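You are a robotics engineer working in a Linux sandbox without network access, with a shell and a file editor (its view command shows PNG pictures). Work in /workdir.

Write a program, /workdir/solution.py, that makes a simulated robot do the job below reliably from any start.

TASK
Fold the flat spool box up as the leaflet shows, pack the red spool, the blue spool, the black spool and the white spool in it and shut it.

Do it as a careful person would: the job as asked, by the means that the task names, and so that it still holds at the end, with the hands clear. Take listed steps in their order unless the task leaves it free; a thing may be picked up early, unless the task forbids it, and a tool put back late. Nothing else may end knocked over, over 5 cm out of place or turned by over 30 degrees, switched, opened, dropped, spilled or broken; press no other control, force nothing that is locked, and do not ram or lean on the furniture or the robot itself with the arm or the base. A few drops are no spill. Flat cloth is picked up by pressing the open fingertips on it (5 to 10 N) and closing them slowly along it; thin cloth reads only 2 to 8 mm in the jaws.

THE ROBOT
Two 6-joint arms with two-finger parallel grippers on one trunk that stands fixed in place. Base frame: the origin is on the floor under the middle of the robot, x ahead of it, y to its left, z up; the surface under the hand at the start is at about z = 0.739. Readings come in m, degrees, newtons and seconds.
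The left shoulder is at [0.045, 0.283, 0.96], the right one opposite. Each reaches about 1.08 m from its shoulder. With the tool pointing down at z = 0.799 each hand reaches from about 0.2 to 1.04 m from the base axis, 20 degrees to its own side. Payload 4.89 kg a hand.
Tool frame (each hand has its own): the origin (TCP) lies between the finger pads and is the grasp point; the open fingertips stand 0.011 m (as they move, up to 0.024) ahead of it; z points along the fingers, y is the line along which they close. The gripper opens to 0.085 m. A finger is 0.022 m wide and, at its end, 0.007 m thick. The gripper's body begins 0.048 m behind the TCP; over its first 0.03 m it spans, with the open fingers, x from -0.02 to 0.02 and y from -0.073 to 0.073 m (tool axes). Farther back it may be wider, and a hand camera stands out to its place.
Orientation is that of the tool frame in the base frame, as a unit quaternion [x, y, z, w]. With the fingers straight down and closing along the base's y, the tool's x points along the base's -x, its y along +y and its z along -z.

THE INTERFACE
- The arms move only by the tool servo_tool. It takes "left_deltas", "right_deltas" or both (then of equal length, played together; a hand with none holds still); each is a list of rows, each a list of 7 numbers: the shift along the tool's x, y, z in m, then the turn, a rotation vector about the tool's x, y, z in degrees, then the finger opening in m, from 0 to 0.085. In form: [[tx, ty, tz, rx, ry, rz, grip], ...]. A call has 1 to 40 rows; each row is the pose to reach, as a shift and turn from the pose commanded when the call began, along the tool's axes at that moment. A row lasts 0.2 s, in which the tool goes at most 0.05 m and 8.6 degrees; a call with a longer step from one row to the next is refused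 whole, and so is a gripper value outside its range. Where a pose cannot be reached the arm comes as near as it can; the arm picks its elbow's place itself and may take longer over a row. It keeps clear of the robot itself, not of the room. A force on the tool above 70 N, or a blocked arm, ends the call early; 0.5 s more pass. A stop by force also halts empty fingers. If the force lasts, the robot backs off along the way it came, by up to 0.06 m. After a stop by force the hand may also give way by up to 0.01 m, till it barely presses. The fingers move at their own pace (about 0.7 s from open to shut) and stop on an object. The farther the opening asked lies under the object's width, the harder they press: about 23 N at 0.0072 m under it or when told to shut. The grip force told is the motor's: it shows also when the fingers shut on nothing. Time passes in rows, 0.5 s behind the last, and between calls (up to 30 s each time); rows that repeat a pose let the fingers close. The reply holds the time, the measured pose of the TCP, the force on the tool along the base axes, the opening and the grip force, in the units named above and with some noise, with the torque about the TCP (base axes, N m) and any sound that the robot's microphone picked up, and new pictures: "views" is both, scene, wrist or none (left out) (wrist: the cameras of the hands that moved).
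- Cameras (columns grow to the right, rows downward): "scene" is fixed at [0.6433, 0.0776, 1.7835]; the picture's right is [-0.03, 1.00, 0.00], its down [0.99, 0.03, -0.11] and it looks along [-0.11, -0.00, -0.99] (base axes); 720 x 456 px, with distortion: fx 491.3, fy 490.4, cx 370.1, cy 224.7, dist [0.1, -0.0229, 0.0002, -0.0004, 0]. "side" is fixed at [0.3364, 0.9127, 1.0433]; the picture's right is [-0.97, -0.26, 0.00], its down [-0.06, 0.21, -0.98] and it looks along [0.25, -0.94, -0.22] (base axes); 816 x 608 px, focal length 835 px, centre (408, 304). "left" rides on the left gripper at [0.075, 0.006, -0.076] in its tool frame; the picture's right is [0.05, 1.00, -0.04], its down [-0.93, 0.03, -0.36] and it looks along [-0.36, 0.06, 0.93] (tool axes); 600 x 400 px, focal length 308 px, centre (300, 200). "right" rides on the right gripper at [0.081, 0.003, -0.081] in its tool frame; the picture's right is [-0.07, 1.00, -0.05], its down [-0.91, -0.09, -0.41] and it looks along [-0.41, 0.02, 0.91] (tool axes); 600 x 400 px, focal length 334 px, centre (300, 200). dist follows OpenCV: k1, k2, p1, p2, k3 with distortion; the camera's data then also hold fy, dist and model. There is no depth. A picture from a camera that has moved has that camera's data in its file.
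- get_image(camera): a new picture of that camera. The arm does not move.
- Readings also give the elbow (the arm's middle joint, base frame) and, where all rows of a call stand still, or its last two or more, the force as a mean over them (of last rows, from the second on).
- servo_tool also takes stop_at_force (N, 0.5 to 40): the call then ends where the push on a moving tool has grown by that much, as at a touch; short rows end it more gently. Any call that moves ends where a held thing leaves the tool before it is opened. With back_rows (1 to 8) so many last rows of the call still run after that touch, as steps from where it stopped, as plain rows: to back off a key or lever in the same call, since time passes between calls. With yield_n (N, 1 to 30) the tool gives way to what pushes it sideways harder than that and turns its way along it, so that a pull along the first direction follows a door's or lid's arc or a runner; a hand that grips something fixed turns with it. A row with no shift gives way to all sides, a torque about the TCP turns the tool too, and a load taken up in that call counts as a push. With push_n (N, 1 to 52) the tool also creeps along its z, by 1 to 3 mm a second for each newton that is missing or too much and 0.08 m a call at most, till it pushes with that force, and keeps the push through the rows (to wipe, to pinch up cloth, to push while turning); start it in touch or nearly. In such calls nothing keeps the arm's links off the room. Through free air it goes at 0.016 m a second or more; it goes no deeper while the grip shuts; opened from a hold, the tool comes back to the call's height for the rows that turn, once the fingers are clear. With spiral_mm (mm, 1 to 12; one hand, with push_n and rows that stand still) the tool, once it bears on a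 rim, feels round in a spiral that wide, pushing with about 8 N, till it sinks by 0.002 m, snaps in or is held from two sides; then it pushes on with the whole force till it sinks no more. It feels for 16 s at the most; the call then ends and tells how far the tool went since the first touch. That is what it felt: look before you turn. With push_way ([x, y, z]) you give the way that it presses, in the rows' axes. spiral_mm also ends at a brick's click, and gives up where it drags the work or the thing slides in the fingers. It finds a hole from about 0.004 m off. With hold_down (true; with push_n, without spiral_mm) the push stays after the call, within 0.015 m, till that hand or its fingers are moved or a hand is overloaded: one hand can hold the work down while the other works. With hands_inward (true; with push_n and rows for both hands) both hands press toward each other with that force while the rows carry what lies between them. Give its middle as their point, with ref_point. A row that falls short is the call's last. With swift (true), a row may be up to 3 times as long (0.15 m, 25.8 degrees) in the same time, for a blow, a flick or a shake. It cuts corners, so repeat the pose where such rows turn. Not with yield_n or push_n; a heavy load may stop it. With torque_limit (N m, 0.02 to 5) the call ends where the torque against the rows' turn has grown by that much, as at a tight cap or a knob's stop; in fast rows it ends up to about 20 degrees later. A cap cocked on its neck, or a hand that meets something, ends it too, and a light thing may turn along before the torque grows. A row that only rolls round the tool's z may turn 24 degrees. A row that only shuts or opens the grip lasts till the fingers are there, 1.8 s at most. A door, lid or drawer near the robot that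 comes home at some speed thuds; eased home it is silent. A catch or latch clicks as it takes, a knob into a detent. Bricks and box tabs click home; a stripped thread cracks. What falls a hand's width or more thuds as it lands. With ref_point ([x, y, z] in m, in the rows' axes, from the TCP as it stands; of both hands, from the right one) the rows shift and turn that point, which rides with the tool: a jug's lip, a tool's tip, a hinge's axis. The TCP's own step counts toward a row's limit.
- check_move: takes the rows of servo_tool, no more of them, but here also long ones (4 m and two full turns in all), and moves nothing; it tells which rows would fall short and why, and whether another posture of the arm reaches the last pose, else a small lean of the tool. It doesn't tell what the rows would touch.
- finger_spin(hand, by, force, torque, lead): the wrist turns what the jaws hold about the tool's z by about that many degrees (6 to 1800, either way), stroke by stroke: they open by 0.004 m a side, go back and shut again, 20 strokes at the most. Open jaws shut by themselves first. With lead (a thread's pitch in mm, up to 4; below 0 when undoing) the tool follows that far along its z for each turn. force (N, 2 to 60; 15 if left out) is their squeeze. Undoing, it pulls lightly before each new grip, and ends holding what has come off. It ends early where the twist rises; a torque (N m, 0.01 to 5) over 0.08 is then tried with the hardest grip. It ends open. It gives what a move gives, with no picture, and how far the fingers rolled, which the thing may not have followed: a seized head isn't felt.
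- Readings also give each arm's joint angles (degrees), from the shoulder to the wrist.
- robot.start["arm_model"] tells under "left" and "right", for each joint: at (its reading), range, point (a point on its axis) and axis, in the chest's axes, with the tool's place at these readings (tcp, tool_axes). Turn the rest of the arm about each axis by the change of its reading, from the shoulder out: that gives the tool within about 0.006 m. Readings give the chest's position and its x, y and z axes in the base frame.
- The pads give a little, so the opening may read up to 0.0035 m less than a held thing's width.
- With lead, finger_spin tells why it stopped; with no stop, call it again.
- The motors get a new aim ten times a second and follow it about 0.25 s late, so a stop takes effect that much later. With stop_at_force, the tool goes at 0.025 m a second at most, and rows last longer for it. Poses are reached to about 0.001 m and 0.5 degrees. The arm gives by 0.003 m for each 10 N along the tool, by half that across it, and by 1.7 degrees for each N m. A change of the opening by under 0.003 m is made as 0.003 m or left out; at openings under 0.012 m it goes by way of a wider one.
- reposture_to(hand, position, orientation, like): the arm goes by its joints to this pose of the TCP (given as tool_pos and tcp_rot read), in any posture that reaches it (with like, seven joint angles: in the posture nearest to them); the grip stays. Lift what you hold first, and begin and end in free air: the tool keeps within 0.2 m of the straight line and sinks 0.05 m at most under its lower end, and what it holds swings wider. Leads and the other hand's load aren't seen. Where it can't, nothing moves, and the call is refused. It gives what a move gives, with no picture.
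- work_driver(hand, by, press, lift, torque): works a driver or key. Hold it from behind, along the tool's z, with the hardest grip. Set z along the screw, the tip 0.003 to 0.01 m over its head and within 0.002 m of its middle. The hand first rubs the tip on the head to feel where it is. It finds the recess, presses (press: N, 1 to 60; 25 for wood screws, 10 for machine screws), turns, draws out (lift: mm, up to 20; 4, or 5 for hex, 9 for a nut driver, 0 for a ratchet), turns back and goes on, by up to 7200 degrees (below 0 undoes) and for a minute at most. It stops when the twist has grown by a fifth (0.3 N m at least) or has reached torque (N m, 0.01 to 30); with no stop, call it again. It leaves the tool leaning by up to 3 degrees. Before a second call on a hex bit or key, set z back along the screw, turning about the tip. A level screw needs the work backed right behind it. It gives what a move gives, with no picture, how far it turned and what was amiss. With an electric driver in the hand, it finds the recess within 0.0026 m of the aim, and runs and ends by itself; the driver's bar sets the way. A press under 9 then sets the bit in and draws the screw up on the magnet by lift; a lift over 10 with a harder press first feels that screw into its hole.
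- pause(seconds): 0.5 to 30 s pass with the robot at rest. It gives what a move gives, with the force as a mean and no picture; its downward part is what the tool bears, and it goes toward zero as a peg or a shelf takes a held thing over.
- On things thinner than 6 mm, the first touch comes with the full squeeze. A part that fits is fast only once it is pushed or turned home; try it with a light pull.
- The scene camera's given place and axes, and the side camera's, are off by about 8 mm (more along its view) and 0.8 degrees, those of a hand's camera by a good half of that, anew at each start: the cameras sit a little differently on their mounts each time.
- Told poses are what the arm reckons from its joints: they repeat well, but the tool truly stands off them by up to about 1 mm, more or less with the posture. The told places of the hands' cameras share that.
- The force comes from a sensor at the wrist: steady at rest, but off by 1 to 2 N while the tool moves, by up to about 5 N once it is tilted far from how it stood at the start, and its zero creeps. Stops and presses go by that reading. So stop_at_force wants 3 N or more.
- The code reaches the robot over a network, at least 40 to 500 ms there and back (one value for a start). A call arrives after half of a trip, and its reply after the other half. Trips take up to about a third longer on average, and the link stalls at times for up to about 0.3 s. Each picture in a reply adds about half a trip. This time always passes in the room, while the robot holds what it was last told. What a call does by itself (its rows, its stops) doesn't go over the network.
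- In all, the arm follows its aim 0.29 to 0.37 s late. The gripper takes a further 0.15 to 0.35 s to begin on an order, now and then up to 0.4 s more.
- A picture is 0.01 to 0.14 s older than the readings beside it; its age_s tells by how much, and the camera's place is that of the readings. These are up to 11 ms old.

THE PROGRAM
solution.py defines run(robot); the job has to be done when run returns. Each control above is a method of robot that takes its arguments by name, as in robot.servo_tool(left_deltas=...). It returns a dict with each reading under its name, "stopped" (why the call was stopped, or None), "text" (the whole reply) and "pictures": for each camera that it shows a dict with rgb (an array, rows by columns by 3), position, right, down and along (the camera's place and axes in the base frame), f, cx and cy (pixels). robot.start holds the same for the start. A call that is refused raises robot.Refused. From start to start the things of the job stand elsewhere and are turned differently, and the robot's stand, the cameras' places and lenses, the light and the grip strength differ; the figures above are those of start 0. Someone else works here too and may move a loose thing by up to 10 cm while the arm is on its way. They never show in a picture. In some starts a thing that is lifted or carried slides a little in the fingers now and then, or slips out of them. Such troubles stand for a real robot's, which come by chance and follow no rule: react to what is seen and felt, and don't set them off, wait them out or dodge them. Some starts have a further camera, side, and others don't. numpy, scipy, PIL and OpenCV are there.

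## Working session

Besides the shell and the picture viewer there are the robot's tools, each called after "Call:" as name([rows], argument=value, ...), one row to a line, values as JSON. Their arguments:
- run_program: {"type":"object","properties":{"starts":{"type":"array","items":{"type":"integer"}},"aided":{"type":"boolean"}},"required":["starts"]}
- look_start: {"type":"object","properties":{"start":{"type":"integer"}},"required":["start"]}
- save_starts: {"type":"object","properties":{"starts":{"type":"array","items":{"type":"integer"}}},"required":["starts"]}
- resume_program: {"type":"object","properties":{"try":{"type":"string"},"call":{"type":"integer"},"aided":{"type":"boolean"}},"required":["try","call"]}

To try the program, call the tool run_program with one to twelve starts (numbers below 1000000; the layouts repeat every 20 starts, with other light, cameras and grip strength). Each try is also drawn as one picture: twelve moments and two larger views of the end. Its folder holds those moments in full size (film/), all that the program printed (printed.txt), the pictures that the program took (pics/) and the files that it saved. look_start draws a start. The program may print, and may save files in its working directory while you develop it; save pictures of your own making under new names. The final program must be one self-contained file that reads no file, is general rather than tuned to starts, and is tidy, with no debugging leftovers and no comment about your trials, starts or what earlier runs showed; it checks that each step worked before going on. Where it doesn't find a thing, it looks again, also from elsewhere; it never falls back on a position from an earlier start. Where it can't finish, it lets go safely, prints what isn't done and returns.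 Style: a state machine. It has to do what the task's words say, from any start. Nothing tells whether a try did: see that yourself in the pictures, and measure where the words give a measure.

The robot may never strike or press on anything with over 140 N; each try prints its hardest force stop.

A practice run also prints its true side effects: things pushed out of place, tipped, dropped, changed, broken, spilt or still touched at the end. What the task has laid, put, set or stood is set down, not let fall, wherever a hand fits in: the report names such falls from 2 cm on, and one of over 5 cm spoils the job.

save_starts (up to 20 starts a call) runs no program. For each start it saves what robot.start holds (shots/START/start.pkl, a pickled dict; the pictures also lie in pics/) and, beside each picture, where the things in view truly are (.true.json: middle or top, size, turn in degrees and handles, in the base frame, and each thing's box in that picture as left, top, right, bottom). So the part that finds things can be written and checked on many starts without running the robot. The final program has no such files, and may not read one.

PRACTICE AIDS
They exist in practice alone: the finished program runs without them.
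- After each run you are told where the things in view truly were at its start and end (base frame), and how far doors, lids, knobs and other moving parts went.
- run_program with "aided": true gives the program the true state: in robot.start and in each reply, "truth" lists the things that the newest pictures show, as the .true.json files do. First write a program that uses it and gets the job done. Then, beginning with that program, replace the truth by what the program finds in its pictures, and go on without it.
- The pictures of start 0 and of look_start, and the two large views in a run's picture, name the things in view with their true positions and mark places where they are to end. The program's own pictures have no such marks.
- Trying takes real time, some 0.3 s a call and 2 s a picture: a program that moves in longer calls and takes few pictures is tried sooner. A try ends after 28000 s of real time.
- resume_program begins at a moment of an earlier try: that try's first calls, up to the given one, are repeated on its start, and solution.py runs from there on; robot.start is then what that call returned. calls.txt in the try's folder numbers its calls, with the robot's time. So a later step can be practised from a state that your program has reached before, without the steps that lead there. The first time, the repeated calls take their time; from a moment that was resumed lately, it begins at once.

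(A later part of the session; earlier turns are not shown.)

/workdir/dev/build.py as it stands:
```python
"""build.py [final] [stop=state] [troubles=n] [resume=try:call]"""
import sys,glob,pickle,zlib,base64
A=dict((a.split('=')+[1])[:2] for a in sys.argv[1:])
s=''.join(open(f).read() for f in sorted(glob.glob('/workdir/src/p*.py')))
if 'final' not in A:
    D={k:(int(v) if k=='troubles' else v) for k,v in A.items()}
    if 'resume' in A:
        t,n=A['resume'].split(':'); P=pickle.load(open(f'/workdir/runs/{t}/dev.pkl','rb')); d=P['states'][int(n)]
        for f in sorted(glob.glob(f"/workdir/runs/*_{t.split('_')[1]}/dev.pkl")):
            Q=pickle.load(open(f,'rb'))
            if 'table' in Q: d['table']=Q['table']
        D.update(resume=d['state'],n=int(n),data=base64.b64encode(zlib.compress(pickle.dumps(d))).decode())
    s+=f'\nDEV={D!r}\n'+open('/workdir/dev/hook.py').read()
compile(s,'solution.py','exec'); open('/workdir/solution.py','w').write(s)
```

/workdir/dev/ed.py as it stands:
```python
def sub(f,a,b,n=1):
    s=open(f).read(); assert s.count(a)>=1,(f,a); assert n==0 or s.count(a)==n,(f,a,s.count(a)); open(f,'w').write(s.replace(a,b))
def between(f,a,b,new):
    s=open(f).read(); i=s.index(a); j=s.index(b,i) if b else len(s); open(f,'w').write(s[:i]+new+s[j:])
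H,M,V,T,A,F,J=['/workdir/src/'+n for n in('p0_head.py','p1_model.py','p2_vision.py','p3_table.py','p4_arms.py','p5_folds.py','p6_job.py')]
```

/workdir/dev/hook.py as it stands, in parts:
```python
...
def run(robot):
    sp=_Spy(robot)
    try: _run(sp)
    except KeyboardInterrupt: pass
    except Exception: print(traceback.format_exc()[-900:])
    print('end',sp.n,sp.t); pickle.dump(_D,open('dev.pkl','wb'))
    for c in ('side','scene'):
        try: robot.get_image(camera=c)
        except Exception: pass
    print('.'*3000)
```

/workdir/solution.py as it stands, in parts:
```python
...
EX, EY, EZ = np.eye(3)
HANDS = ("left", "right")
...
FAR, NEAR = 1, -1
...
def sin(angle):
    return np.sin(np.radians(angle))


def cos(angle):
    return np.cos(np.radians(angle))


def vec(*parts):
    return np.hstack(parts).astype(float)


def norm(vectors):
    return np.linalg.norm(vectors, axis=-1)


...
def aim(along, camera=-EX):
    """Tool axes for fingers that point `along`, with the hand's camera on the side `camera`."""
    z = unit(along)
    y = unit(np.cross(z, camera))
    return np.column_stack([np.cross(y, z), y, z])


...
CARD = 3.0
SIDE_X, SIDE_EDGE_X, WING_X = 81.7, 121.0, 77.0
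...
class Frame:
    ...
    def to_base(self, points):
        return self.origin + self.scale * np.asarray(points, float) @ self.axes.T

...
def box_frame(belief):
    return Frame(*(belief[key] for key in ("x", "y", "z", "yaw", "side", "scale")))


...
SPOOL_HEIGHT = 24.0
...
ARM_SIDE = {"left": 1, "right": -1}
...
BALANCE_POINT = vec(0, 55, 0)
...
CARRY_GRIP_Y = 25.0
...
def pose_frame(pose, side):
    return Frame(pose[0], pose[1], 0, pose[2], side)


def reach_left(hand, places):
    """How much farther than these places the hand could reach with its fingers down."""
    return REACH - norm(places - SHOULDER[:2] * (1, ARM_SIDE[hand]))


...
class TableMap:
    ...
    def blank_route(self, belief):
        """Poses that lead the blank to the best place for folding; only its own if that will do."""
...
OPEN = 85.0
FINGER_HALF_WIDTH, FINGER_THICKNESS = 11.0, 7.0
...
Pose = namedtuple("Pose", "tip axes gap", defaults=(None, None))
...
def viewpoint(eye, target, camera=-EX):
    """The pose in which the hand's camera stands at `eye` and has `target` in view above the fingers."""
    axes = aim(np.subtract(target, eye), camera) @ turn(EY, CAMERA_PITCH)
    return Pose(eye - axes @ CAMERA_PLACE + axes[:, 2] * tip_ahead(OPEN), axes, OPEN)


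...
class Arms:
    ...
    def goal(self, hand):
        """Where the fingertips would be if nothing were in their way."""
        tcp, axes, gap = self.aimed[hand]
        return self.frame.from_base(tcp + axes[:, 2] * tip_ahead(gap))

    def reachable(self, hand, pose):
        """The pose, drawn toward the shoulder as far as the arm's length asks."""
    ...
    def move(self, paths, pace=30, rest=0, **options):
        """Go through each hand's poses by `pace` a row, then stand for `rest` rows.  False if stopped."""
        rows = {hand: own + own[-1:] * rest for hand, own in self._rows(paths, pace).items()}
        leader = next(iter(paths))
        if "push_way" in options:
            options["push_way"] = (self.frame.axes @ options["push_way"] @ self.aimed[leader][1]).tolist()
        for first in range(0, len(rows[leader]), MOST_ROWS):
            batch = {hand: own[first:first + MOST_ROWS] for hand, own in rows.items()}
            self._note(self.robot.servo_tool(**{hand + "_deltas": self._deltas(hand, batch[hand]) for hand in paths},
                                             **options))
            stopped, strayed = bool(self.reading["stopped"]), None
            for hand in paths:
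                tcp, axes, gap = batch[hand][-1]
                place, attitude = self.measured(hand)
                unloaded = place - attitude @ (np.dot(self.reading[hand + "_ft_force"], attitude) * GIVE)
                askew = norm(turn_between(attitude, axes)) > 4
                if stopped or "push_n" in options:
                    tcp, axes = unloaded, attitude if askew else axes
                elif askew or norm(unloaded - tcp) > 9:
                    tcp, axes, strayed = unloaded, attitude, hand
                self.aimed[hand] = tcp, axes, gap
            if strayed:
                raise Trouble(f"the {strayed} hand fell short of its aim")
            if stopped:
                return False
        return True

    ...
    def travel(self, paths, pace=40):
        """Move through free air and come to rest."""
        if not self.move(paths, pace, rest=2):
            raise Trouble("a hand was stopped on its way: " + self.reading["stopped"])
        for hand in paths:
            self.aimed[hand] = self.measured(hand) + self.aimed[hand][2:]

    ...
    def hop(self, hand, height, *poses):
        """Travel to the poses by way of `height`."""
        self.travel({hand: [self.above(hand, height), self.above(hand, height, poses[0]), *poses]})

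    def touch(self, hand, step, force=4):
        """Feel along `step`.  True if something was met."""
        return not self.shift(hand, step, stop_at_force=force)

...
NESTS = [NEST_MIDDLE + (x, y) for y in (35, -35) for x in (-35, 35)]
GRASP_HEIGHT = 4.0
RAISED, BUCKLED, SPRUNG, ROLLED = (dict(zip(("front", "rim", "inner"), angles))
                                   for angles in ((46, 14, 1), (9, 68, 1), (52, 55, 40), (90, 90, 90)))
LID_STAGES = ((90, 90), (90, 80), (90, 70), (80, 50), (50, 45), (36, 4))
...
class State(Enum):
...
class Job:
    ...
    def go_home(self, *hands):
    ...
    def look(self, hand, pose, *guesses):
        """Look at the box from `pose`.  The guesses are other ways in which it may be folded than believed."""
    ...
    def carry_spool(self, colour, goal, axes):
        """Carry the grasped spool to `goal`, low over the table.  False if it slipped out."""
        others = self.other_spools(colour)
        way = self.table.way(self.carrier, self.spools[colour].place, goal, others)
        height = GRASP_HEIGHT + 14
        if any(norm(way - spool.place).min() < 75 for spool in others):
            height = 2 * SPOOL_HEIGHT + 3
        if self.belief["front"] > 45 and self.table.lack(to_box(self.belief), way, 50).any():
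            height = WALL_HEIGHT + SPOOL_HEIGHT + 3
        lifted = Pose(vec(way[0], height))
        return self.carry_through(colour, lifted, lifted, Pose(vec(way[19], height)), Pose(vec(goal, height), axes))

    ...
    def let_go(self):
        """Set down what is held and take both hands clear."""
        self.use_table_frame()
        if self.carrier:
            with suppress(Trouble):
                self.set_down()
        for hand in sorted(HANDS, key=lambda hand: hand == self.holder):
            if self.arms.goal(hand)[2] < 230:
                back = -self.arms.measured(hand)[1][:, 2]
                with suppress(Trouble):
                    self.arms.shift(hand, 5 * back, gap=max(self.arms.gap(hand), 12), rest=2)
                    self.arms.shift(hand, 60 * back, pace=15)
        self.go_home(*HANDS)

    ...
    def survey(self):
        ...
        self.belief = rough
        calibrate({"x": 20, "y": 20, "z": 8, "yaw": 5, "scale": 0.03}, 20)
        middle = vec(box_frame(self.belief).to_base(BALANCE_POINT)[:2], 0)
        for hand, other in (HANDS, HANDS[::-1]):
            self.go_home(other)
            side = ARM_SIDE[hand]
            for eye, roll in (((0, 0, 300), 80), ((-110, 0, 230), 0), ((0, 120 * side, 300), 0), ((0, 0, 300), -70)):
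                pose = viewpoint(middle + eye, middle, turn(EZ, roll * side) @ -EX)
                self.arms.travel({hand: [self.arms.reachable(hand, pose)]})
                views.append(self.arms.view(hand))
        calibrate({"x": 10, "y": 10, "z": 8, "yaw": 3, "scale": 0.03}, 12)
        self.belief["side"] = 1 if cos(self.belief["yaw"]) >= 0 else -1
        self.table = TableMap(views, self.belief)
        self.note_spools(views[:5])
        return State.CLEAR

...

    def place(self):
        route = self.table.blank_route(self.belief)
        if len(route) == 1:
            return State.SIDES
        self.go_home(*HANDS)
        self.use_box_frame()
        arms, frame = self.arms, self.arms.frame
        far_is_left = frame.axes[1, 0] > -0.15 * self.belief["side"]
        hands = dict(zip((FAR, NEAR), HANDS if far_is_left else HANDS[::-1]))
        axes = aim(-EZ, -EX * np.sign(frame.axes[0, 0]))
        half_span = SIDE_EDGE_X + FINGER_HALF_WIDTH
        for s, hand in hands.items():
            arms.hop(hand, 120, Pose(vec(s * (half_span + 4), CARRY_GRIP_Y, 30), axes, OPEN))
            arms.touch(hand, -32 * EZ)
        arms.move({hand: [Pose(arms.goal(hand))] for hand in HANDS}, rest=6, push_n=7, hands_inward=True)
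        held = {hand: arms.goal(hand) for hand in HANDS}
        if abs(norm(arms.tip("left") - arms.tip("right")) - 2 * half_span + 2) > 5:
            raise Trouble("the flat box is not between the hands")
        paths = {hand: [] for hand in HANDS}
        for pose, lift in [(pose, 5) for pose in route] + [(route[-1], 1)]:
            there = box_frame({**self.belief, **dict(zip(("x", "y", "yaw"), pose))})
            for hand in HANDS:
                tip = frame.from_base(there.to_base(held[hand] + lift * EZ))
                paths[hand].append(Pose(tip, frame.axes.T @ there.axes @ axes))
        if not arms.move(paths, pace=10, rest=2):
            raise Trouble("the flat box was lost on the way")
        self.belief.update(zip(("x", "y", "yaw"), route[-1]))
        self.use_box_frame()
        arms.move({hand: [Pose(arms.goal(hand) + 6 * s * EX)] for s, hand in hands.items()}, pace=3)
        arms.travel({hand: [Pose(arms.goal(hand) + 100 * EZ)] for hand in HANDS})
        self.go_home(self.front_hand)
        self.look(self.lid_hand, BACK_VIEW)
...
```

```bash
cd /workdir && python3 - <<'E'
exec(open('dev/ed.py').read())
sub(A,'''            stopped, strayed = bool(self.reading["stopped"]), None
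''','''            stopped, strayed = bool(self.reading["stopped"]), None
            leeway = 3 if "short by" in self.reading["text"] else 16
''')
sub(A,"norm(unloaded - tcp) > 9:","norm(unloaded - tcp) > leeway:")
sub(J,'''                self.arms.travel({hand: [self.arms.reachable(hand, pose)]})
                views''','''                with suppress(Trouble):
                    self.arms.travel({hand: [self.arms.reachable(hand, pose)]})
                views''')
sub(J,'''"""Carry the grasped spool to `goal`, low over the table.  False if it slipped out."""''','''"""Carry the grasped spool to `goal`, just so high that it may sag in the fingers.  False if it slipped out."""''')
sub(J,"height = GRASP_HEIGHT + 14","height = CARD + SPOOL_HEIGHT + 3")
between(J,"    def place(self):","        arms.move({hand: [Pose(arms.goal(hand))] for hand in HANDS}, rest=6",'''    def carriers(self, route):
        """The hand for each side edge of the blank, and how far it has to lean to reach it all along `route`."""
        frames = [pose_frame(pose, self.belief["side"]) for pose in route]

        def spare(s, hand):
            return min(reach_left(hand, frame.to_base(vec(s * HALF_SPAN, CARRY_GRIP_Y, 0))[:2]) for frame in frames)

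        def strain(hands):
            crossing = -ARM_SIDE[hands[FAR]] * frames[0].axes[1, 0]
            return sum(max(0, 20 - spare(*pair)) for pair in hands.items()) + 10 * crossing + 400 * max(0, crossing - 0.25)

        hands = min((dict(zip((FAR, NEAR), pair)) for pair in (HANDS, HANDS[::-1])), key=strain)
        return hands, {s: np.clip(-0.3 * spare(s, hand), 0, 25) for s, hand in hands.items()}

    def place(self):
        middle = box_frame(self.belief).to_base(BALANCE_POINT)[:2]
        other, looker = sorted(HANDS, key=lambda hand: reach_left(hand, middle))
        self.go_home(other)
        self.look(looker, viewpoint(BALANCE_POINT + 330 * EZ, BALANCE_POINT, -box_frame(self.belief).axes[0]))
        route = self.table.blank_route(self.belief)
        if len(route) == 1:
            return State.SIDES
        self.go_home(looker)
        arms, frame = self.arms, self.arms.frame
        hands, leans = self.carriers(route)
        axes = {hand: aim(vec(s * sin(leans[s]), 0, -cos(leans[s])), -EX * np.sign(frame.axes[0, 0]))
                for s, hand in hands.items()}
        for s, hand in hands.items():
            arms.hop(hand, 120, Pose(vec(s * (HALF_SPAN + 4), CARRY_GRIP_Y, 30), axes[hand], OPEN))
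            arms.touch(hand, -32 * EZ)
''')
sub(J,"2 * half_span + 2","2 * HALF_SPAN + 2")
sub(J,"there.axes @ axes))","there.axes @ axes[hand]))")
sub(J,"GRASP_HEIGHT = 4.0\n","GRASP_HEIGHT = 4.0\nHALF_SPAN = SIDE_EDGE_X + FINGER_HALF_WIDTH\n")
sub('dev/hook.py',"    print('.'*3000)\n","    print('.'*1500)\n")
E
python3 dev/build.py troubles=3; python3 - <<'E'
s=open('/workdir/solution.py').read()
# test the lean: make the left hand the far one wherever it can just reach
s=s.replace("max(0, 20 - spare(*pair)) for pair","max(0, -60 - spare(*pair)) for pair")
open('/workdir/solution.py','w').write(s)
E
```

```text
(no output)
```

Call:
run_program(starts=[14,15,18,13], aided=true)

```text
start 14: the program ran to its end; ended at 772 s after 328 calls; force stops 0; side effects: none; picture: runs/043_start14/film.png
truly, at the start (base frame, m): flat spool box middle [0.742, -0.183, 0.744], turned 5.0 degrees; red spool middle [0.571, -0.437, 0.754], turned 85.0 degrees; flat spool box inside top [0.742, -0.182, 0.746], turned 5.0 degrees; blue spool middle [0.711, 0.199, 0.754], turned -52.0 degrees; black spool middle [0.7, -0.451, 0.754], turned 74.0 degrees; white spool middle [0.613, 0.112, 0.754], turned -10.0 degrees; flat spool box left front ear middle [0.65, -0.299, 0.744], turned to 0.0 degrees (shut 90.0, open 0.0); flat spool box left lid wing middle [0.632, 0.018, 0.744], turned to 0.0 degrees (shut 90.0, open 0.0); flat spool box lid flap middle [0.716, 0.119, 0.744], turned to 0.0 degrees (shut 90.0, open 0.0); flat spool box lid middle [0.724, 0.023, 0.744], turned to 0.0 degrees (shut 90.0, open 0.0); flat spool box inner wall middle [0.755, -0.334, 0.744], turned to 0.0 degrees (shut 90.0, open 0.0); flat spool box left back ear middle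 [0.632, -0.087, 0.744], turned to 0.0 degrees (shut 90.0, open 0.0); flat spool box left side middle [0.641, -0.192, 0.744], turned to 0.0 degrees (shut 90.0, open 0.0); flat spool box wall top middle [0.753, -0.312, 0.744], turned to 0.0 degrees (shut 90.0, open 0.0); flat spool box front wall middle [0.751, -0.289, 0.744], turned to -0.0 degrees (shut 90.0, open 0.0); flat spool box back wall middle [0.733, -0.077, 0.744], turned to -0.0 degrees (shut 90.0, open 0.0)
truly, at the end (base frame, m): flat spool box inside top [0.698, -0.068, 0.746], turned -2.0 degrees
truly, parts that move: flat spool box left front ear turns from 90 (shut) to 0 (open) degrees: 0 at the start, -30.5 to 141.9 on the way, 89.5 at the end; flat spool box left lid wing turns from 90 (shut) to 0 (open) degrees: 0 at the start, 0 to 100.3 on the way, 86.9 at the end; flat spool box lid flap turns from 90 (shut) to 0 (open) degrees: 0 at the start, 0 to 153.3 on the way, 91.3 at the end; flat spool box lid turns from 90 (shut) to 0 (open) degrees: 0 at the start, -1.7 to 90 on the way, 90 at the end; flat spool box inner wall turns from 90 (shut) to 0 (open) degrees: 0 at the start, 0 to 107 on the way, 95.5 at the end; flat spool box left back ear turns from 90 (shut) to 0 (open) degrees: 0 at the start, -30.4 to 145.4 on the way, 90 at the end; flat spool box left side turns from 90 (shut) to 0 (open) degrees: 0 at the start, 0 to 147 on the way, 88.9 at the end; flat spool box wall top turns from 90 (shut) to 0 (open) degrees: 0 at the start, 0 to 98.3 on the way, 83.4 at the end
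7 -1.4]
262 look sup[402, 'c0.94'] err[-1. 0.5 0.1] at[698.1 -69.8 -1.4]
263 look sup[402, 'c0.93'] err[-0.9 0.5 0.1] at[698.1 -69.7 -1.4]
270 look sup[406, 'c0.94'] err[-0.8 0.8 0. ] at[698. -69.9 -1.4] back=36
276 look sup[402, 'c0.94'] err[-0.8 0.6 0.1] at[697.9 -69.8 -1.4] wing+=58/55
277 look sup[402, 'c0.94'] err[-0.8 0.5 0.1] at[698. -69.8 -1.4]
284 look sup[403, 'c0.94'] err[-0.8 0.8 0. ] at[698. -69.9 -1.4]
290 look sup[404, 'c0.94'] err[-0.9 0.6 0.1] at[698. -69.8 -1.4]
291 look sup[404, 'c0.94'] err[-0.8 0.7 0.1] at[697.9 -69.9 -1.4] flap=94/92
298 look sup[404, 'c0.94'] err[-0.7 0.9 0. ] at[697.9 -70.1 -1.4]
304 look sup[404, 'c0.94'] err[-0.7 0.9 0. ] at[697.9 -70. -1.4]
== shut call 304 t 710
305 look sup[404, 'c0.94'] err[-0.7 0.8 0. ] at[697.9 -69.9 -1.4]
325 look sup[247, 247, 249, 250, 180, 94, 172, 'c1.00'] err[-0.7 0.2 -0.1] at[698.3 -69.8 -1.7] back=97/91 lid=90/90 wing+=87/87 backE+=86/90 wing-=87/87 backE-=84/90
The box is folded, packed and shut.
end 326 771.3
.........................................................................................................................................................................................................................................................................................................................................................................................................................................................................................................................................................................................................................................................................................................................................................................................................................................................................................................................................................................................................................................................................................................................................................................................................................................................................................................................................................................................................................................................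...................................................................................................

start 15: the program ran to its end; ended at 826 s after 334 calls; force stops 0; side effects: none; picture: runs/043_start15/film.png
truly, at the start (base frame, m): flat spool box middle [0.71, -0.219, 0.735], turned 6.0 degrees; red spool middle [0.691, 0.228, 0.747], turned -103.0 degrees; flat spool box inside top [0.71, -0.217, 0.737], turned 6.0 degrees; blue spool middle [0.526, -0.356, 0.747], turned 78.0 degrees; black spool middle [0.788, 0.211, 0.747], turned -39.0 degrees; white spool middle [0.727, -0.429, 0.747], turned -117.0 degrees; flat spool box inner wall middle [0.725, -0.369, 0.735], turned to 0.0 degrees (shut 90.0, open 0.0); flat spool box wall top middle [0.723, -0.347, 0.735], turned to 0.0 degrees (shut 90.0, open 0.0); flat spool box front wall middle [0.721, -0.324, 0.735], turned to -0.0 degrees (shut 90.0, open 0.0); flat spool box left front ear middle [0.62, -0.336, 0.735], turned to 0.0 degrees (shut 90.0, open 0.0); flat spool box right front ear middle [0.821, -0.315, 0.735], turned to 0.0 degrees (shut 90.0, open 0.0); flat spool box left lid wing middle [0.597, -0.019, 0.735], turned to 0.0 degrees (shut 90.0, open 0.0); flat spool box lid flap middle [0.679, 0.084, 0.735], turned to 0.0 degrees (shut 90.0, open 0.0); flat spool box left side middle [0.609, -0.229, 0.735], turned to 0.0 degrees (shut 90.0, open 0.0); flat spool box lid middle [0.689, -0.012, 0.735], turned to 0.0 degrees (shut 90.0, open 0.0); flat spool box right side middle [0.811, -0.208, 0.735], turned to 0.0 degrees (shut 90.0, open 0.0)
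truly, at the end (base frame, m): flat spool box inside top [0.666, -0.069, 0.737], turned -1.0 degrees
truly, parts that move: flat spool box inner wall turns from 90 (shut) to 0 (open) degrees: 0 at the start, 0 to 109 on the way, 93 at the end; flat spool box wall top turns from 90 (shut) to 0 (open) degrees: 0 at the start, 0 to 98.5 on the way, 85.9 at the end; flat spool box front wall turns from 90 (shut) to 0 (open) degrees: -0 at the start, -0 to 91 on the way, 89.2 at the end; flat spool box left front ear turns from 90 (shut) to 0 (open) degrees: 0 at the start, -42.8 to 142.9 on the way, 89.5 at the end; flat spool box right front ear turns from 90 (shut) to 0 (open) degrees: 0 at the start, -26 to 144 on the way, 89.5 at the end; flat spool box left lid wing turns from 90 (shut) to 0 (open) degrees: 0 at the start, 0 to 99.6 on the way, 87.1 at the end; flat spool box lid flap turns from 90 (shut) to 0 (open) degrees: 0 at the start, 0 to 150.7 on the way, 90.2 at the end; flat spool box left side turns from 90 (shut) to 0 (open) degrees: 0 at the start, 0 to 149.9 on the way, 89.9 at the end
6'] err[-0.4 0.1 0.1] at[666.7 -70.5 -1.1]
269 look sup[346, 'c0.97'] err[-0.3 0.3 0.1] at[666.7 -70.7 -1.1]
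276 look sup[349, 'c0.97'] err[-0.1 0.5 0.2] at[666.5 -70.8 -1.2] lid=6/6 wing+=59/55
282 look sup[350, 'c0.97'] err[-0.2 0.4 0.1] at[666.5 -70.7 -1.2]
283 look sup[350, 'c0.97'] err[-0.2 0.5 0.1] at[666.5 -70.8 -1.2]
290 look sup[351, 'c0.97'] err[-0.1 0.7 0.2] at[666.5 -71.1 -1.2]
296 look sup[348, 'c0.96'] err[-0.2 0.7 0.1] at[666.5 -71. -1.2]
297 look sup[350, 'c0.96'] err[-0.1 0.8 0.2] at[666.4 -71.1 -1.2] back=33
304 look sup[349, 'c0.96'] err[-0. 1. 0.2] at[666.4 -71.4 -1.2]
310 look sup[352, 'c0.97'] err[-0. 0.8 0.2] at[666.4 -71.2 -1.2]
== shut call 310 t 762
311 look sup[350, 'c0.96'] err[-0. 1. 0.2] at[666.4 -71.3 -1.2] front=90/89 flap=93/90 wing+=57/55
331 look sup[208, 208, 207, 208, 210, 74, 145, 'c1.00'] err[-0.3 1.1 0. ] at[666.6 -71.8 -1.1] back=97/91 lid=90/90 wing+=87/87 backE+=82/90 wing-=87/87 backE-=84/90
The box is folded, packed and shut.
end 332 825.6
............................................................................................................................................................................................................................................................................................................................................................................................................................................................................................................................................................................................................................................................................................................................................................................................................................................................................................................................................................................................................................................................................................................................................................................................................................................................................................................................................................................................................................................................................................................................................................

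start 18: the program ran to its end; ended at 853 s after 363 calls; force stops 0; side effects: none; picture: runs/043_start18/film.png
truly, at the start (base frame, m): flat spool box middle [0.753, -0.084, 0.75], turned 9.0 degrees; red spool middle [0.71, 0.438, 0.76], turned -96.0 degrees; flat spool box inside top [0.753, -0.082, 0.751], turned 9.0 degrees; blue spool middle [0.819, -0.326, 0.76], turned -122.0 degrees; black spool middle [0.815, 0.335, 0.76], turned 180.0 degrees; white spool middle [0.693, -0.355, 0.76], turned 53.0 degrees; flat spool box lid flap middle [0.708, 0.217, 0.75], turned to 0.0 degrees (shut 90.0, open 0.0); flat spool box left lid wing middle [0.631, 0.11, 0.75], turned to 0.0 degrees (shut 90.0, open 0.0); flat spool box lid middle [0.722, 0.121, 0.75], turned to 0.0 degrees (shut 90.0, open 0.0); flat spool box right lid wing middle [0.813, 0.138, 0.75], turned to 0.0 degrees (shut 90.0, open 0.0); flat spool box left back ear middle [0.638, 0.006, 0.75], turned to 0.0 degrees (shut 90.0, open 0.0); flat spool box back wall middle [0.737, 0.021, 0.75], turned to -0.0 degrees (shut 90.0, open 0.0); flat spool box left front ear middle [0.669, -0.205, 0.75], turned to 0.0 degrees (shut 90.0, open 0.0); flat spool box right back ear middle [0.837, 0.036, 0.75], turned to 0.0 degrees (shut 90.0, open 0.0); flat spool box left side middle [0.653, -0.099, 0.75], turned to 0.0 degrees (shut 90.0, open 0.0); flat spool box inner wall middle [0.775, -0.234, 0.75], turned to 0.0 degrees (shut 90.0, open 0.0)
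truly, at the end (base frame, m): flat spool box middle [0.706, -0.07, 0.75], turned -1.0 degrees; flat spool box inside top [0.706, -0.069, 0.751], turned -1.0 degrees
truly, parts that move: flat spool box lid flap turns from 90 (shut) to 0 (open) degrees: 0 at the start, 0 to 153 on the way, 91.2 at the end; flat spool box left lid wing turns from 90 (shut) to 0 (open) degrees: 0 at the start, 0 to 99.9 on the way, 86.9 at the end; flat spool box lid turns from 90 (shut) to 0 (open) degrees: 0 at the start, -0.1 to 90.2 on the way, 90.2 at the end; flat spool box right lid wing turns from 90 (shut) to 0 (open) degrees: 0 at the start, 0 to 99.5 on the way, 86.9 at the end; flat spool box left back ear turns from 90 (shut) to 0 (open) degrees: 0 at the start, -27.9 to 143.2 on the way, 89.9 at the end; flat spool box back wall turns from 90 (shut) to 0 (open) degrees: -0 at the start, -0.2 to 90.6 on the way, 90.5 at the end; flat spool box left front ear turns from 90 (shut) to 0 (open) degrees: 0 at the start, -27.9 to 143.1 on the way, 89.5 at the end; flat spool box right back ear turns from 90 (shut) to 0 (open) degrees: 0 at the start, -24.4 to 143.1 on the way, 89.9 at the end
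-1.1]
291 look sup[348, 'c0.92'] err[ 0.2 0.6 -0.1] at[705.8 -71. -1. ]
292 look sup[349, 'c0.92'] err[ 0.3 0.7 -0.1] at[705.7 -71. -1. ]
299 look sup[350, 'c0.92'] err[ 0.2 0.8 -0.1] at[705.7 -71.1 -1.1]
305 look sup[350, 'c0.93'] err[-0. 0.8 -0.1] at[705.8 -71.1 -1. ]
306 look sup[348, 'c0.93'] err[-0. 0.8 -0.1] at[705.7 -71.1 -1.1]
319 look sup[347, 'c0.92'] err[ 0.2 0.7 -0.1] at[705.7 -71. -1.1]
325 look sup[346, 'c0.93'] err[ 0.3 0.7 -0.1] at[705.7 -71. -1. ]
== shut call 325 t 764
326 look sup[348, 'c0.93'] err[ 0.3 0.7 -0.1] at[705.7 -71. -1.1]
While trying to shut the lid: the left hand fell short of its aim
== shut call 346 t 808
348 look sup[734, 287, 233, 124, 233, 233, 240, 73, 61, 'c0.98'] err[ 0.5 0.6 -0.1] at[705.6 -70.9 -1.1] back=93/90 lid=68/70 wing+=84/86 backE+=84/90 wing-=86/86 backE-=84/90
360 look sup[215, 215, 213, 215, 169, 77, 150, 'c1.00'] err[0.3 0.6 0. ] at[705.7 -71. -1.1] back=96/90 lid=90/90 wing+=87/87
The box is folded, packed and shut.
end 361 853.0
.........................................................................................................................................................................................................................................................................................................................................................................................................................................................................................................................................................................................................................................................................................................................................................................................................................................................................................................................................................................................................................................................................................................................................................................................................................................................................................................................................................................................................................................................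...................................................................................................

start 13: the program ran to its end; ended at 860 s after 343 calls; force stops 0; side effects: none; picture: runs/043_start13/film.png
truly, at the start (base frame, m): flat spool box middle [0.67, -0.162, 0.745], turned -25.0 degrees; red spool middle [0.679, -0.461, 0.755], turned 28.0 degrees; flat spool box inside top [0.671, -0.161, 0.747], turned -25.0 degrees; blue spool middle [0.652, 0.231, 0.755], turned -129.0 degrees; black spool middle [0.774, -0.382, 0.755], turned 77.0 degrees; white spool middle [0.744, 0.435, 0.755], turned -34.0 degrees; flat spool box inner wall middle [0.606, -0.3, 0.745], turned to 0.0 degrees (shut 90.0, open 0.0); flat spool box wall top middle [0.615, -0.279, 0.745], turned to 0.0 degrees (shut 90.0, open 0.0); flat spool box front wall middle [0.625, -0.259, 0.745], turned to -0.0 degrees (shut 90.0, open 0.0); flat spool box right front ear middle [0.716, -0.303, 0.745], turned to 0.0 degrees (shut 90.0, open 0.0); flat spool box left front ear middle [0.533, -0.217, 0.745], turned to 0.0 degrees (shut 90.0, open 0.0); flat spool box right side middle [0.762, -0.205, 0.745], turned to 0.0 degrees (shut 90.0, open 0.0); flat spool box left lid wing middle [0.676, 0.067, 0.745], turned to 0.0 degrees (shut 90.0, open 0.0); flat spool box lid flap middle [0.799, 0.113, 0.745], turned to 0.0 degrees (shut 90.0, open 0.0); flat spool box left side middle [0.579, -0.12, 0.745], turned to 0.0 degrees (shut 90.0, open 0.0); flat spool box lid middle [0.758, 0.025, 0.745], turned to 0.0 degrees (shut 90.0, open 0.0)
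truly, at the end (base frame, m): flat spool box middle [0.676, -0.069, 0.745], turned -1.0 degrees; flat spool box inside top [0.676, -0.068, 0.747], turned -1.0 degrees
truly, parts that move: flat spool box inner wall turns from 90 (shut) to 0 (open) degrees: 0 at the start, 0 to 105 on the way, 95.5 at the end; flat spool box wall top turns from 90 (shut) to 0 (open) degrees: 0 at the start, 0 to 96.8 on the way, 83.3 at the end; flat spool box front wall turns from 90 (shut) to 0 (open) degrees: -0 at the start, -0 to 91.3 on the way, 89.2 at the end; flat spool box right front ear turns from 90 (shut) to 0 (open) degrees: 0 at the start, -24.6 to 142.2 on the way, 89.5 at the end; flat spool box left front ear turns from 90 (shut) to 0 (open) degrees: 0 at the start, -29.4 to 143.6 on the way, 89.5 at the end; flat spool box right side turns from 90 (shut) to 0 (open) degrees: 0 at the start, 0 to 144.7 on the way, 88.9 at the end; flat spool box left lid wing turns from 90 (shut) to 0 (open) degrees: 0 at the start, -0.1 to 99.2 on the way, 86.9 at the end; flat spool box lid flap turns from 90 (shut) to 0 (open) degrees: 0 at the start, 0 to 152.7 on the way, 91.1 at the end
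-69.5 359.3]
275 look sup[427, 'c0.99'] err[-0.2 -0.1 -0.3] at[675.6 -69.5 359.3]
281 look sup[430, 'c0.99'] err[-0.4 -0.2 -0.2] at[675.7 -69.5 359.3]
282 look sup[430, 'c0.99'] err[-0.3 -0.2 -0.2] at[675.6 -69.5 359.3]
The black spool slipped out of the fingers.
292 look sup[431, 'c0.99'] err[-0.4 -0.1 -0.3] at[675.7 -69.5 359.3]
299 look sup[429, 'c0.99'] err[-0.3 -0.1 -0.3] at[675.7 -69.5 359.3]
305 look sup[433, 'c0.99'] err[-0.3 -0.2 -0.2] at[675.6 -69.5 359.3]
306 look sup[433, 'c0.99'] err[-0.3 -0.2 -0.2] at[675.6 -69.5 359.3]
313 look sup[427, 'c0.99'] err[-0.2 -0. -0.3] at[675.6 -69.6 359.3] flap=94/91
319 look sup[431, 'c0.99'] err[-0.4 -0.2 -0.2] at[675.7 -69.5 359.3]
== shut call 319 t 795
320 look sup[431, 'c0.99'] err[-0.4 -0.2 -0.2] at[675.7 -69.5 359.3]
340 look sup[248, 248, 257, 260, 194, 93, 176, 'c1.00'] err[-0.6 -0.5 0. ] at[676.3 -68.7 359.2] back=102/91 lid=77/90 wing+=87/87 backE+=84/90 wing-=87/87 backE-=86/90
The box is folded, packed and shut.
end 341 859.7
.........................................................................................................................................................................................................................................................................................................................................................................................................................................................................................................................................................................................................................................................................................................................................................................................................................................................................................................................................................................................................................................................................................................................................................................................................................................................................................................................................................................................................................................................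...................................................................................................
```

```bash
cd /workdir && python3 dev/sum.py | cut -c1-420
```

```text
### 043_start13 maxerr [0.8 0.6 0.3] cov 0.74 at 676.3 -68.7 359.2 side+=87 side-=87 frontE+=85 frontE-=85 front=44/46 backE+=85 backE-=85 back=38/36 wing+=59 wing-=56 flap=92 lid=77/90 340:back=102/91 340:lid=77/90
    The white spool slipped out of the fingers. | The black spool slipped out of the fingers. | The box is folded, packed and shut. | end 341 859.7 last ['== shut call 319 t 795']
      52 114 carry_through stopped in row 7 (right hand): the held thing left the tool; 
      244 632 crimp_flap stopped in row 3 (left hand): the held thing left the tool;  
      246 635 crimp_flap stopped in row 3 (left hand): the held thing left the tool;  
      288 736 carry_through stopped in row 13 (right hand): the held thing left the tool 
### 043_start14 maxerr [1.7 1.7 0.3] cov 0.71 at 698.3 -69.8 -1.7 side+=86 side-=88 frontE+=85/83 frontE-=85 front=42/45 backE+=85 backE-=85 back=38/36 wing+=59 wing-=56 flap=93 lid=90
    The red spool slipped out of the fingers. | The box is folded, packed and shut. | end 326 771.3 last ['== shut call 304 t 710']
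      16 24 survey ['left hand out of reach, approached as far as the arm can: row 4 (row 4: joint 3 at its end (1 is at the shoulder); short by 0.008 m and 7.0 degrees)']
      243 600 carry_through stopped in row 9 (right hand): the held thing left the tool; 
### 043_start15 maxerr [1.  1.2 0.2] cov 0.76 at 666.6 -71.8 -1.1 side+=87 side-=89 frontE+=85 frontE-=85 front=43/46 backE+=85/83 backE-=85 back=37/34 wing+=60 wing-=56 flap=91 lid=90 331:backE+=82/90
    The box is folded, packed and shut. | end 332 825.6 last ['== shut call 310 t 762']
      16 25 survey ['left hand out of reach, approached as far as the arm can: row 4 (row 4: joint 3 at its end (1 is at the shoulder); short by 0.004 m and 4.0 degrees)']
### 043_start18 maxerr [1.1 0.9 0.2] cov 0.74 at 705.7 -71. -1.1 side+=86 side-=87 frontE+=85 frontE-=85 front=45 backE+=85 backE-=85 back=38/36 wing+=58 wing-=56 flap=92 lid=68/70
    While trying to shut the lid: the left hand fell short of its aim | The box is folded, packed and shut. | end 361 853.0 last ['== shut call 346 t 808']
      53 107 set_down stopped in row 1 (right hand): the held thing left the tool; 
      162 396 pinch stopped in row 5 (right hand): the held thing left the tool; 
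      333 788 lower_lid ['left hand out of reach, approached as far as the arm can: row 4 (row 4: joint 3 at its end (1 is at the shoulder); short by 0.004 m and 0.0 degrees)']
      335 790 let_go ['left hand out of reach, approached as far as the arm can: row 2 (row 2: joint 3 at its end (1 is at the shoulder); short by 0.012 m and 0.0 degrees)']
```

View /workdir/runs/043_start18/film.png

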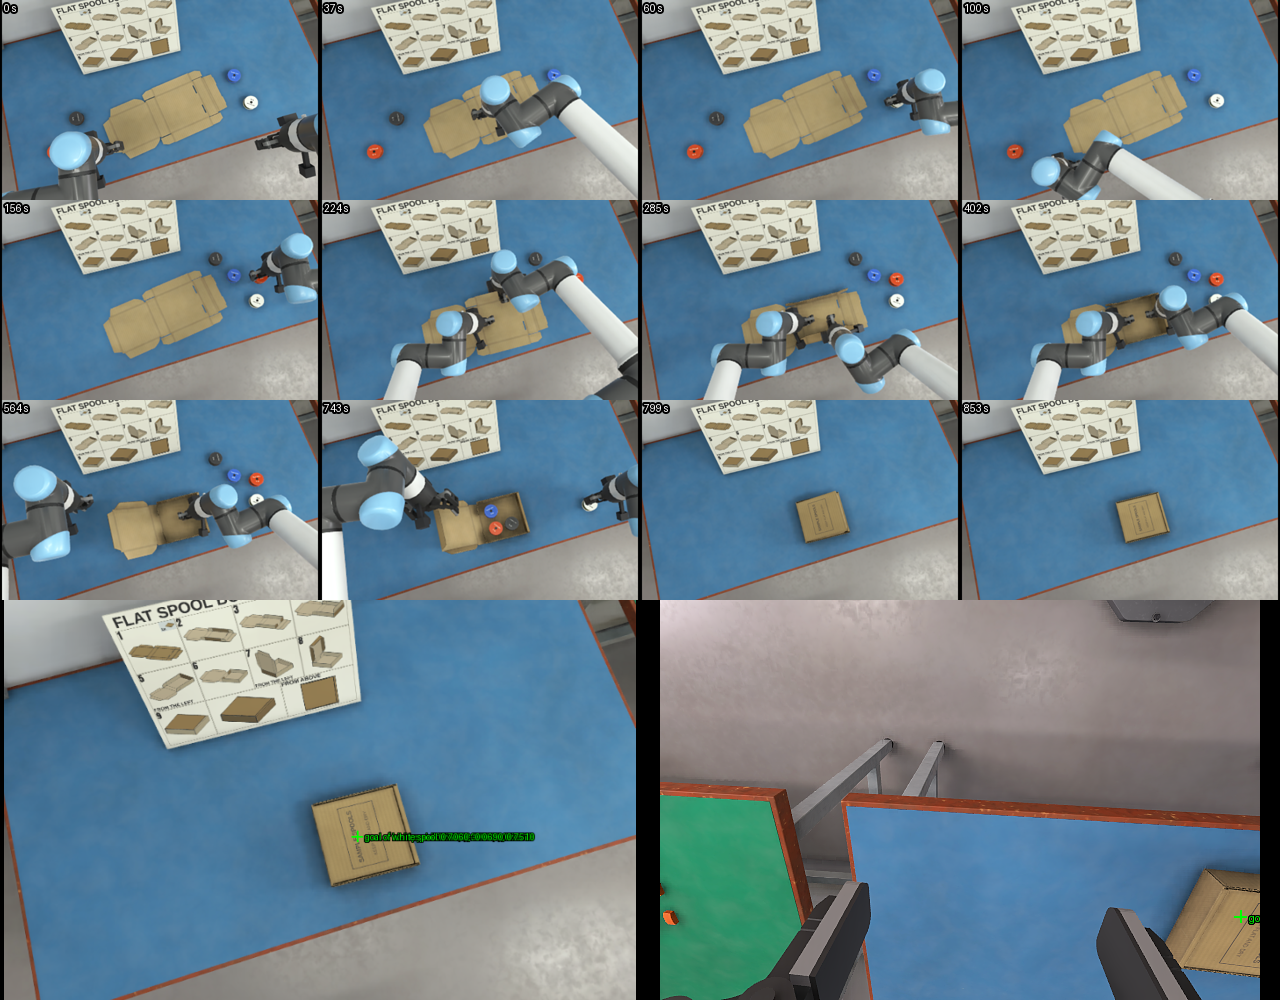

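```bash
cd /workdir && cp -r src dev/src_v4; grep " place " runs/043_start18/log.txt | cut -c1-150; sed -n '52,55p;327,335p' runs/043_start18/log.txt | cut -c1-150; sed -n '1,/^ARM_SIDE/p' src/p3_table.py
```

```text
79 175 place ser l[136.3 25.2 30.2] F[ 0.9 0.2 -0.8] g84.7  
80 177 place ser l[136.2 25.3 2.6] F[ 1. -1. 1.1] g84.7 stopped in row 2 (left hand): the force on the tool changed  
81 182 place ser r[-136.9 24.6 29.6] F[0.1 0.2 0.2] g84.7  
82 184 place ser r[-136.7 25. -0.3] F[ 0.5 -0.3 1.2] g84.7 stopped in row 2 (right hand): the force on the tool changed 
83 186 place ser l[131. 26. 3.2] F[ 8.5 -1.1 -1.2] g84.7 r[-131.3 25.1 -0.1] F[-7.1 -0.9 2.1] g85.1  
84 190 place ser l[84.1 26.9 3.9] F[ 7.5 -0.8 -1. ] g84.7 r[-175.7 65.5 -0.1] F[-6.6 0.3 0.8] g84.7  
85 192 place ser l[135.2 24.9 3.5] F[ 0.4 -0.3 -0.7] g84.7 r[-135.1 25.1 0.9] F[0.2 0.2 0.2] g84.7  
86 193 place ser l[135.6 24.9 103.4] F[ 0.7 -0.4 -0.9] g84.7 r[-135.6 24.2 101. ] F[ 0.4 -0.1 -0.1] g84.7  
52 107 carry_through ser r[ 907.7 -276. 31.7] F[-0.6 0.3 -0.4] g53.2  
53 107 set_down ser r[ 907.9 -276.2 25.7] F[0. 0.3 0.1] g42.2 stopped in row 1 (right hand): the held thing left the tool; 
54 109 release ser r[ 907.8 -276.2 26. ] F[0. 0.3 0.3] g60.0  
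55 110 release ser r[ 907.7 -276. 80.2] F[-0.1 -0.2 -0.4] g60.0  
327 767 lower_lid ser l[122.2 202. 201.8] F[0.9 0.6 0.2] g0.0  
328 772 lower_lid ser r[-121.4 204. 200.9] F[ 0.2 -0.1 -0.5] g0.0  
329 773 lower_lid ser l[123.3 201.9 120.6] F[0.8 0.6 0.2] g0.0 r[-122.2 202.9 120.9] F[ 0.3 -0.6 -0.6] g0.0  
330 776 lower_lid ser l[ 88.2 202.4 121.8] F[5.8 1.9 0.5] g0.0 r[-88.7 203.3 121.5] F[-3.6 0. -0.1] g0.0  
331 785 lower_lid ser l[ 88.7 -42. 51.8] F[3.6 0.6 0.7] g0.0 r[-87.6 -41. 51. ] F[-2.9 -0.4 -0.4] g0.0  
332 786 lower_lid ser l[ 88.6 -42. 51.7] F[3.9 0.8 0.3] g0.0 r[-87.6 -41. 50.8] F[-3.3 -0.5 -0.5] g0.0  
333 788 lower_lid ser l[101.8 -41.4 50.7] F[1. 0.3 0.2] g0.0 r[-105.7 -40.7 51. ] F[ 0.7 -0.6 -1.4] g0.0  ['left hand out of reach, approached as far 
334 789 let_go ser l[ 808.3 -112.6 55.7] F[ 1. 0.2 -0.5] g12.2  
335 790 let_go ser l[ 809.1 -108.3 66.4] F[ 1.1 0.3 -0.7] g12.2  ['left hand out of reach, approached as far as the arm can: row 2 (row 2: joint 3 at 
CELL = 4.0
GRID = np.stack(np.meshgrid(np.arange(100, 1200, CELL), np.arange(-900, 900, CELL), indexing="ij"), -1)
SPOOL_RADII = np.arange(21.0, 30.1, 1.5)
SPOOL_HEIGHT = 24.0

Spool = namedtuple("Spool", "place radius score colour")


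def at_height(places, z):
    return np.concatenate([places, np.full(np.shape(places)[:-1] + (1,), z)], -1)


def cells(places):
    """Base x and y as column and row of the table's grid."""
    return ((np.asarray(places)[..., :2] - GRID[0, 0]) / CELL)[..., ::-1]


def cover(shapes, size=GRID.shape[:2]):
    """The mask that the convex hulls of these sets of pixels cover."""
    mask = np.zeros(size, np.uint8)
    for shape in shapes:
        cv2.fillConvexPoly(mask, cv2.convexHull(np.round(8 * shape).astype(np.int32)), 1, shift=3)
    return mask > 0


def cover_box(corners, size=GRID.shape[:2]):
    return cover(by_panel(corners).values(), size)


def room(blocked):
    """For each cell, how far it is to the nearest blocked one."""
    return CELL * ndimage.distance_transform_edt(~blocked)


def table_tint(views, belief):
    """The commonest of the cooler tints ahead of the robot."""
    zone = GRID[(np.abs(GRID[..., 0] - 720) < 150) & (np.abs(GRID[..., 1]) < 550)]
    tints = np.vstack([sample(view.tint, view.pixels(belief, at_height(zone, belief["z"]))) for view in views])
    tints = tints[tints.sum(1) > 0.99]
    coolness = tints[:, 2] - tints[:, 0]
    return commonest(tints[coolness >= np.median(coolness)])


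def card_tint(views, belief):
    """The commonest tint within the box's outline."""
    corners = box_corners(belief)
    tints = np.vstack([view.tint[cover_box(view.pixels(belief, corners), view.rgb.shape[:2])] for view in views])
    if len(tints) < 1000:
        raise Trouble(f"the {views[0].camera} camera does not show the box")
    return commonest(tints)


def find_box(views, belief, table_tints, yaws):
    """Search the whole table for a gap of the box's shape in it.  Returns the rough belief, or None."""
    plane = at_height(GRID, belief["z"])
    table = np.max([sample(norm(view.tint - table_tints[view.camera]) < 0.07, view.pixels(belief, plane))
                    for view in views], axis=0)
    eye, half, best = views[0].pose(belief)[0], int(400 / CELL), (0,)
    for yaw in yaws:
        corners = box_corners({**belief, "yaw": yaw})
        shadow = eye + (corners - eye) * ((belief["z"] - eye[2]) / (corners[:, 2:] - eye[2]))
        inside = cover_box(cells(shadow) - cells((belief["x"], belief["y"])) + half, (2 * half + 1,) * 2)
        around = (room(inside) < 25) & ~inside
        score = cv2.filter2D(table, -1, around / around.sum() - 2 * inside / inside.sum())
        cell = np.unravel_index(score.argmax(), score.shape)
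        best = max(best, (score[cell], *GRID[cell], yaw))
    return {**belief, **dict(zip(("x", "y", "yaw"), best[1:]))} if best[0] > 0.45 else None


def spool_colour(rgb, ground, card):
    """The colour of a flange, or None if it is that of the card."""
    red, green, blue = tint_of(rgb) - card
    if red - green > 0.06:
        return "red"
    if blue - red > 0.3:
        return "blue"
    if blue - red < 0.05:
        return None
    return "white" if rgb.sum() > 1.15 * ground.sum() else "black"


def find_spools(view, belief, middle=(730, 0), span=(380, 780), step=1.5):
    """The round flanges that the view shows within `span` of `middle`."""
    axes = [np.arange(mid - half, mid + half, step) for mid, half in zip(middle, span)]
    places = np.stack(np.meshgrid(*axes, indexing="ij"), -1)
    pixels = view.pixels(belief, at_height(places, belief["z"] + SPOOL_HEIGHT))
    rgb, ground = sample(view.rgb, pixels), sample(view.is_table | view.is_card, pixels) > 0.5
    shades = np.log(cv2.GaussianBlur(rgb, (0, 0), 1.2 / step) + 25)
    slope = (np.gradient(shades, step, axis=0) + 1j * np.gradient(shades, step, axis=1))
    grain = (slope ** 2).sum(-1) / ((np.abs(slope) ** 2).sum(-1) + 0.035 ** 2)
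    offsets = step * np.arange(-int(44 / step), int(44 / step) + 1)
    spoke = offsets[:, None] + 1j * offsets
    scores = []
    for radius in SPOOL_RADII:
        ring = np.exp(-((np.abs(spoke) - radius) / 1.2) ** 2)
        ring = ring / ring.sum() * np.exp(2j * np.angle(spoke))
        scores.append(sum(cv2.filter2D(part(grain).copy(), -1, part(ring).copy()) for part in (np.real, np.imag)))
    score, size, rim = np.max(scores, axis=0), np.argmax(scores, axis=0), len(offsets) // 2
    eye = view.pose(belief)[0]
    lower_flange = places + (eye[:2] - places) * (SPOOL_HEIGHT - 1) / (eye[2] - belief["z"])
    score = score + 0.5 * np.minimum(sample(score, ((lower_flange - places[0, 0]) / step)[..., ::-1]), 0.5)
    peaks = (score > 0.6) & (score == ndimage.maximum_filter(score, int(50 / step)))
    found = []
    for cell in map(tuple, np.argwhere(peaks[rim:-rim, rim:-rim]) + rim):
        patch = tuple(slice(index - rim, index + rim + 1) for index in cell)
        radius = SPOOL_RADII[size[cell]]
        face, around = np.abs(np.abs(spoke) - 13) < 6, np.abs(np.abs(spoke) - radius - 9) < 4
        if ground[patch][around].mean() > 0.3:
            colour = spool_colour(np.median(rgb[patch][face], axis=0),
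                                  np.median(rgb[patch][around & ground[patch]], axis=0), view.palette[1])
            if colour or score[cell] > 0.9:
                found.append(Spool(places[cell], radius, score[cell], colour))
    return sorted(found, key=lambda spool: -spool.score)


def name_spools(sightings):
    """Give each colour to one place.  Glare can wash a colour out, so all views have a vote."""
    groups = []
    for spool in sorted(sightings, key=lambda spool: -spool.score):
        for group in groups:
            if norm(group[0].place - spool.place) < 35:
                group.append(spool)
                break
        else:
            groups.append([spool])
    votes = np.array([[sum((spool.score - 0.55) * (1 if spool.colour == colour else 0.2) for spool in group)
                       for group in groups] for colour in SPOOLS])
    return {SPOOLS[row]: groups[column][0] for row, column in zip(*linear_sum_assignment(votes, maximize=True))
            if votes[row, column] > 0.2}


def recognise(colour, sightings, spools):
    """The sighting at this spool's place, or else one of its colour that is no other spool."""
    def is_at(seen, name):
        return norm(seen.place - spools[name].place) < 15

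    sure = [seen for seen in sightings if seen.score > 0.7]
    moved = [seen for seen in sure if seen.colour == colour and not any(is_at(seen, name) for name in spools)]
    return next(iter([seen for seen in sure if is_at(seen, colour)] + moved), None)


# ------------------------------------------------------------------------------------------------
# Planning on the table
# ------------------------------------------------------------------------------------------------

ARM_SIDE = {"left": 1, "right": -1}
```

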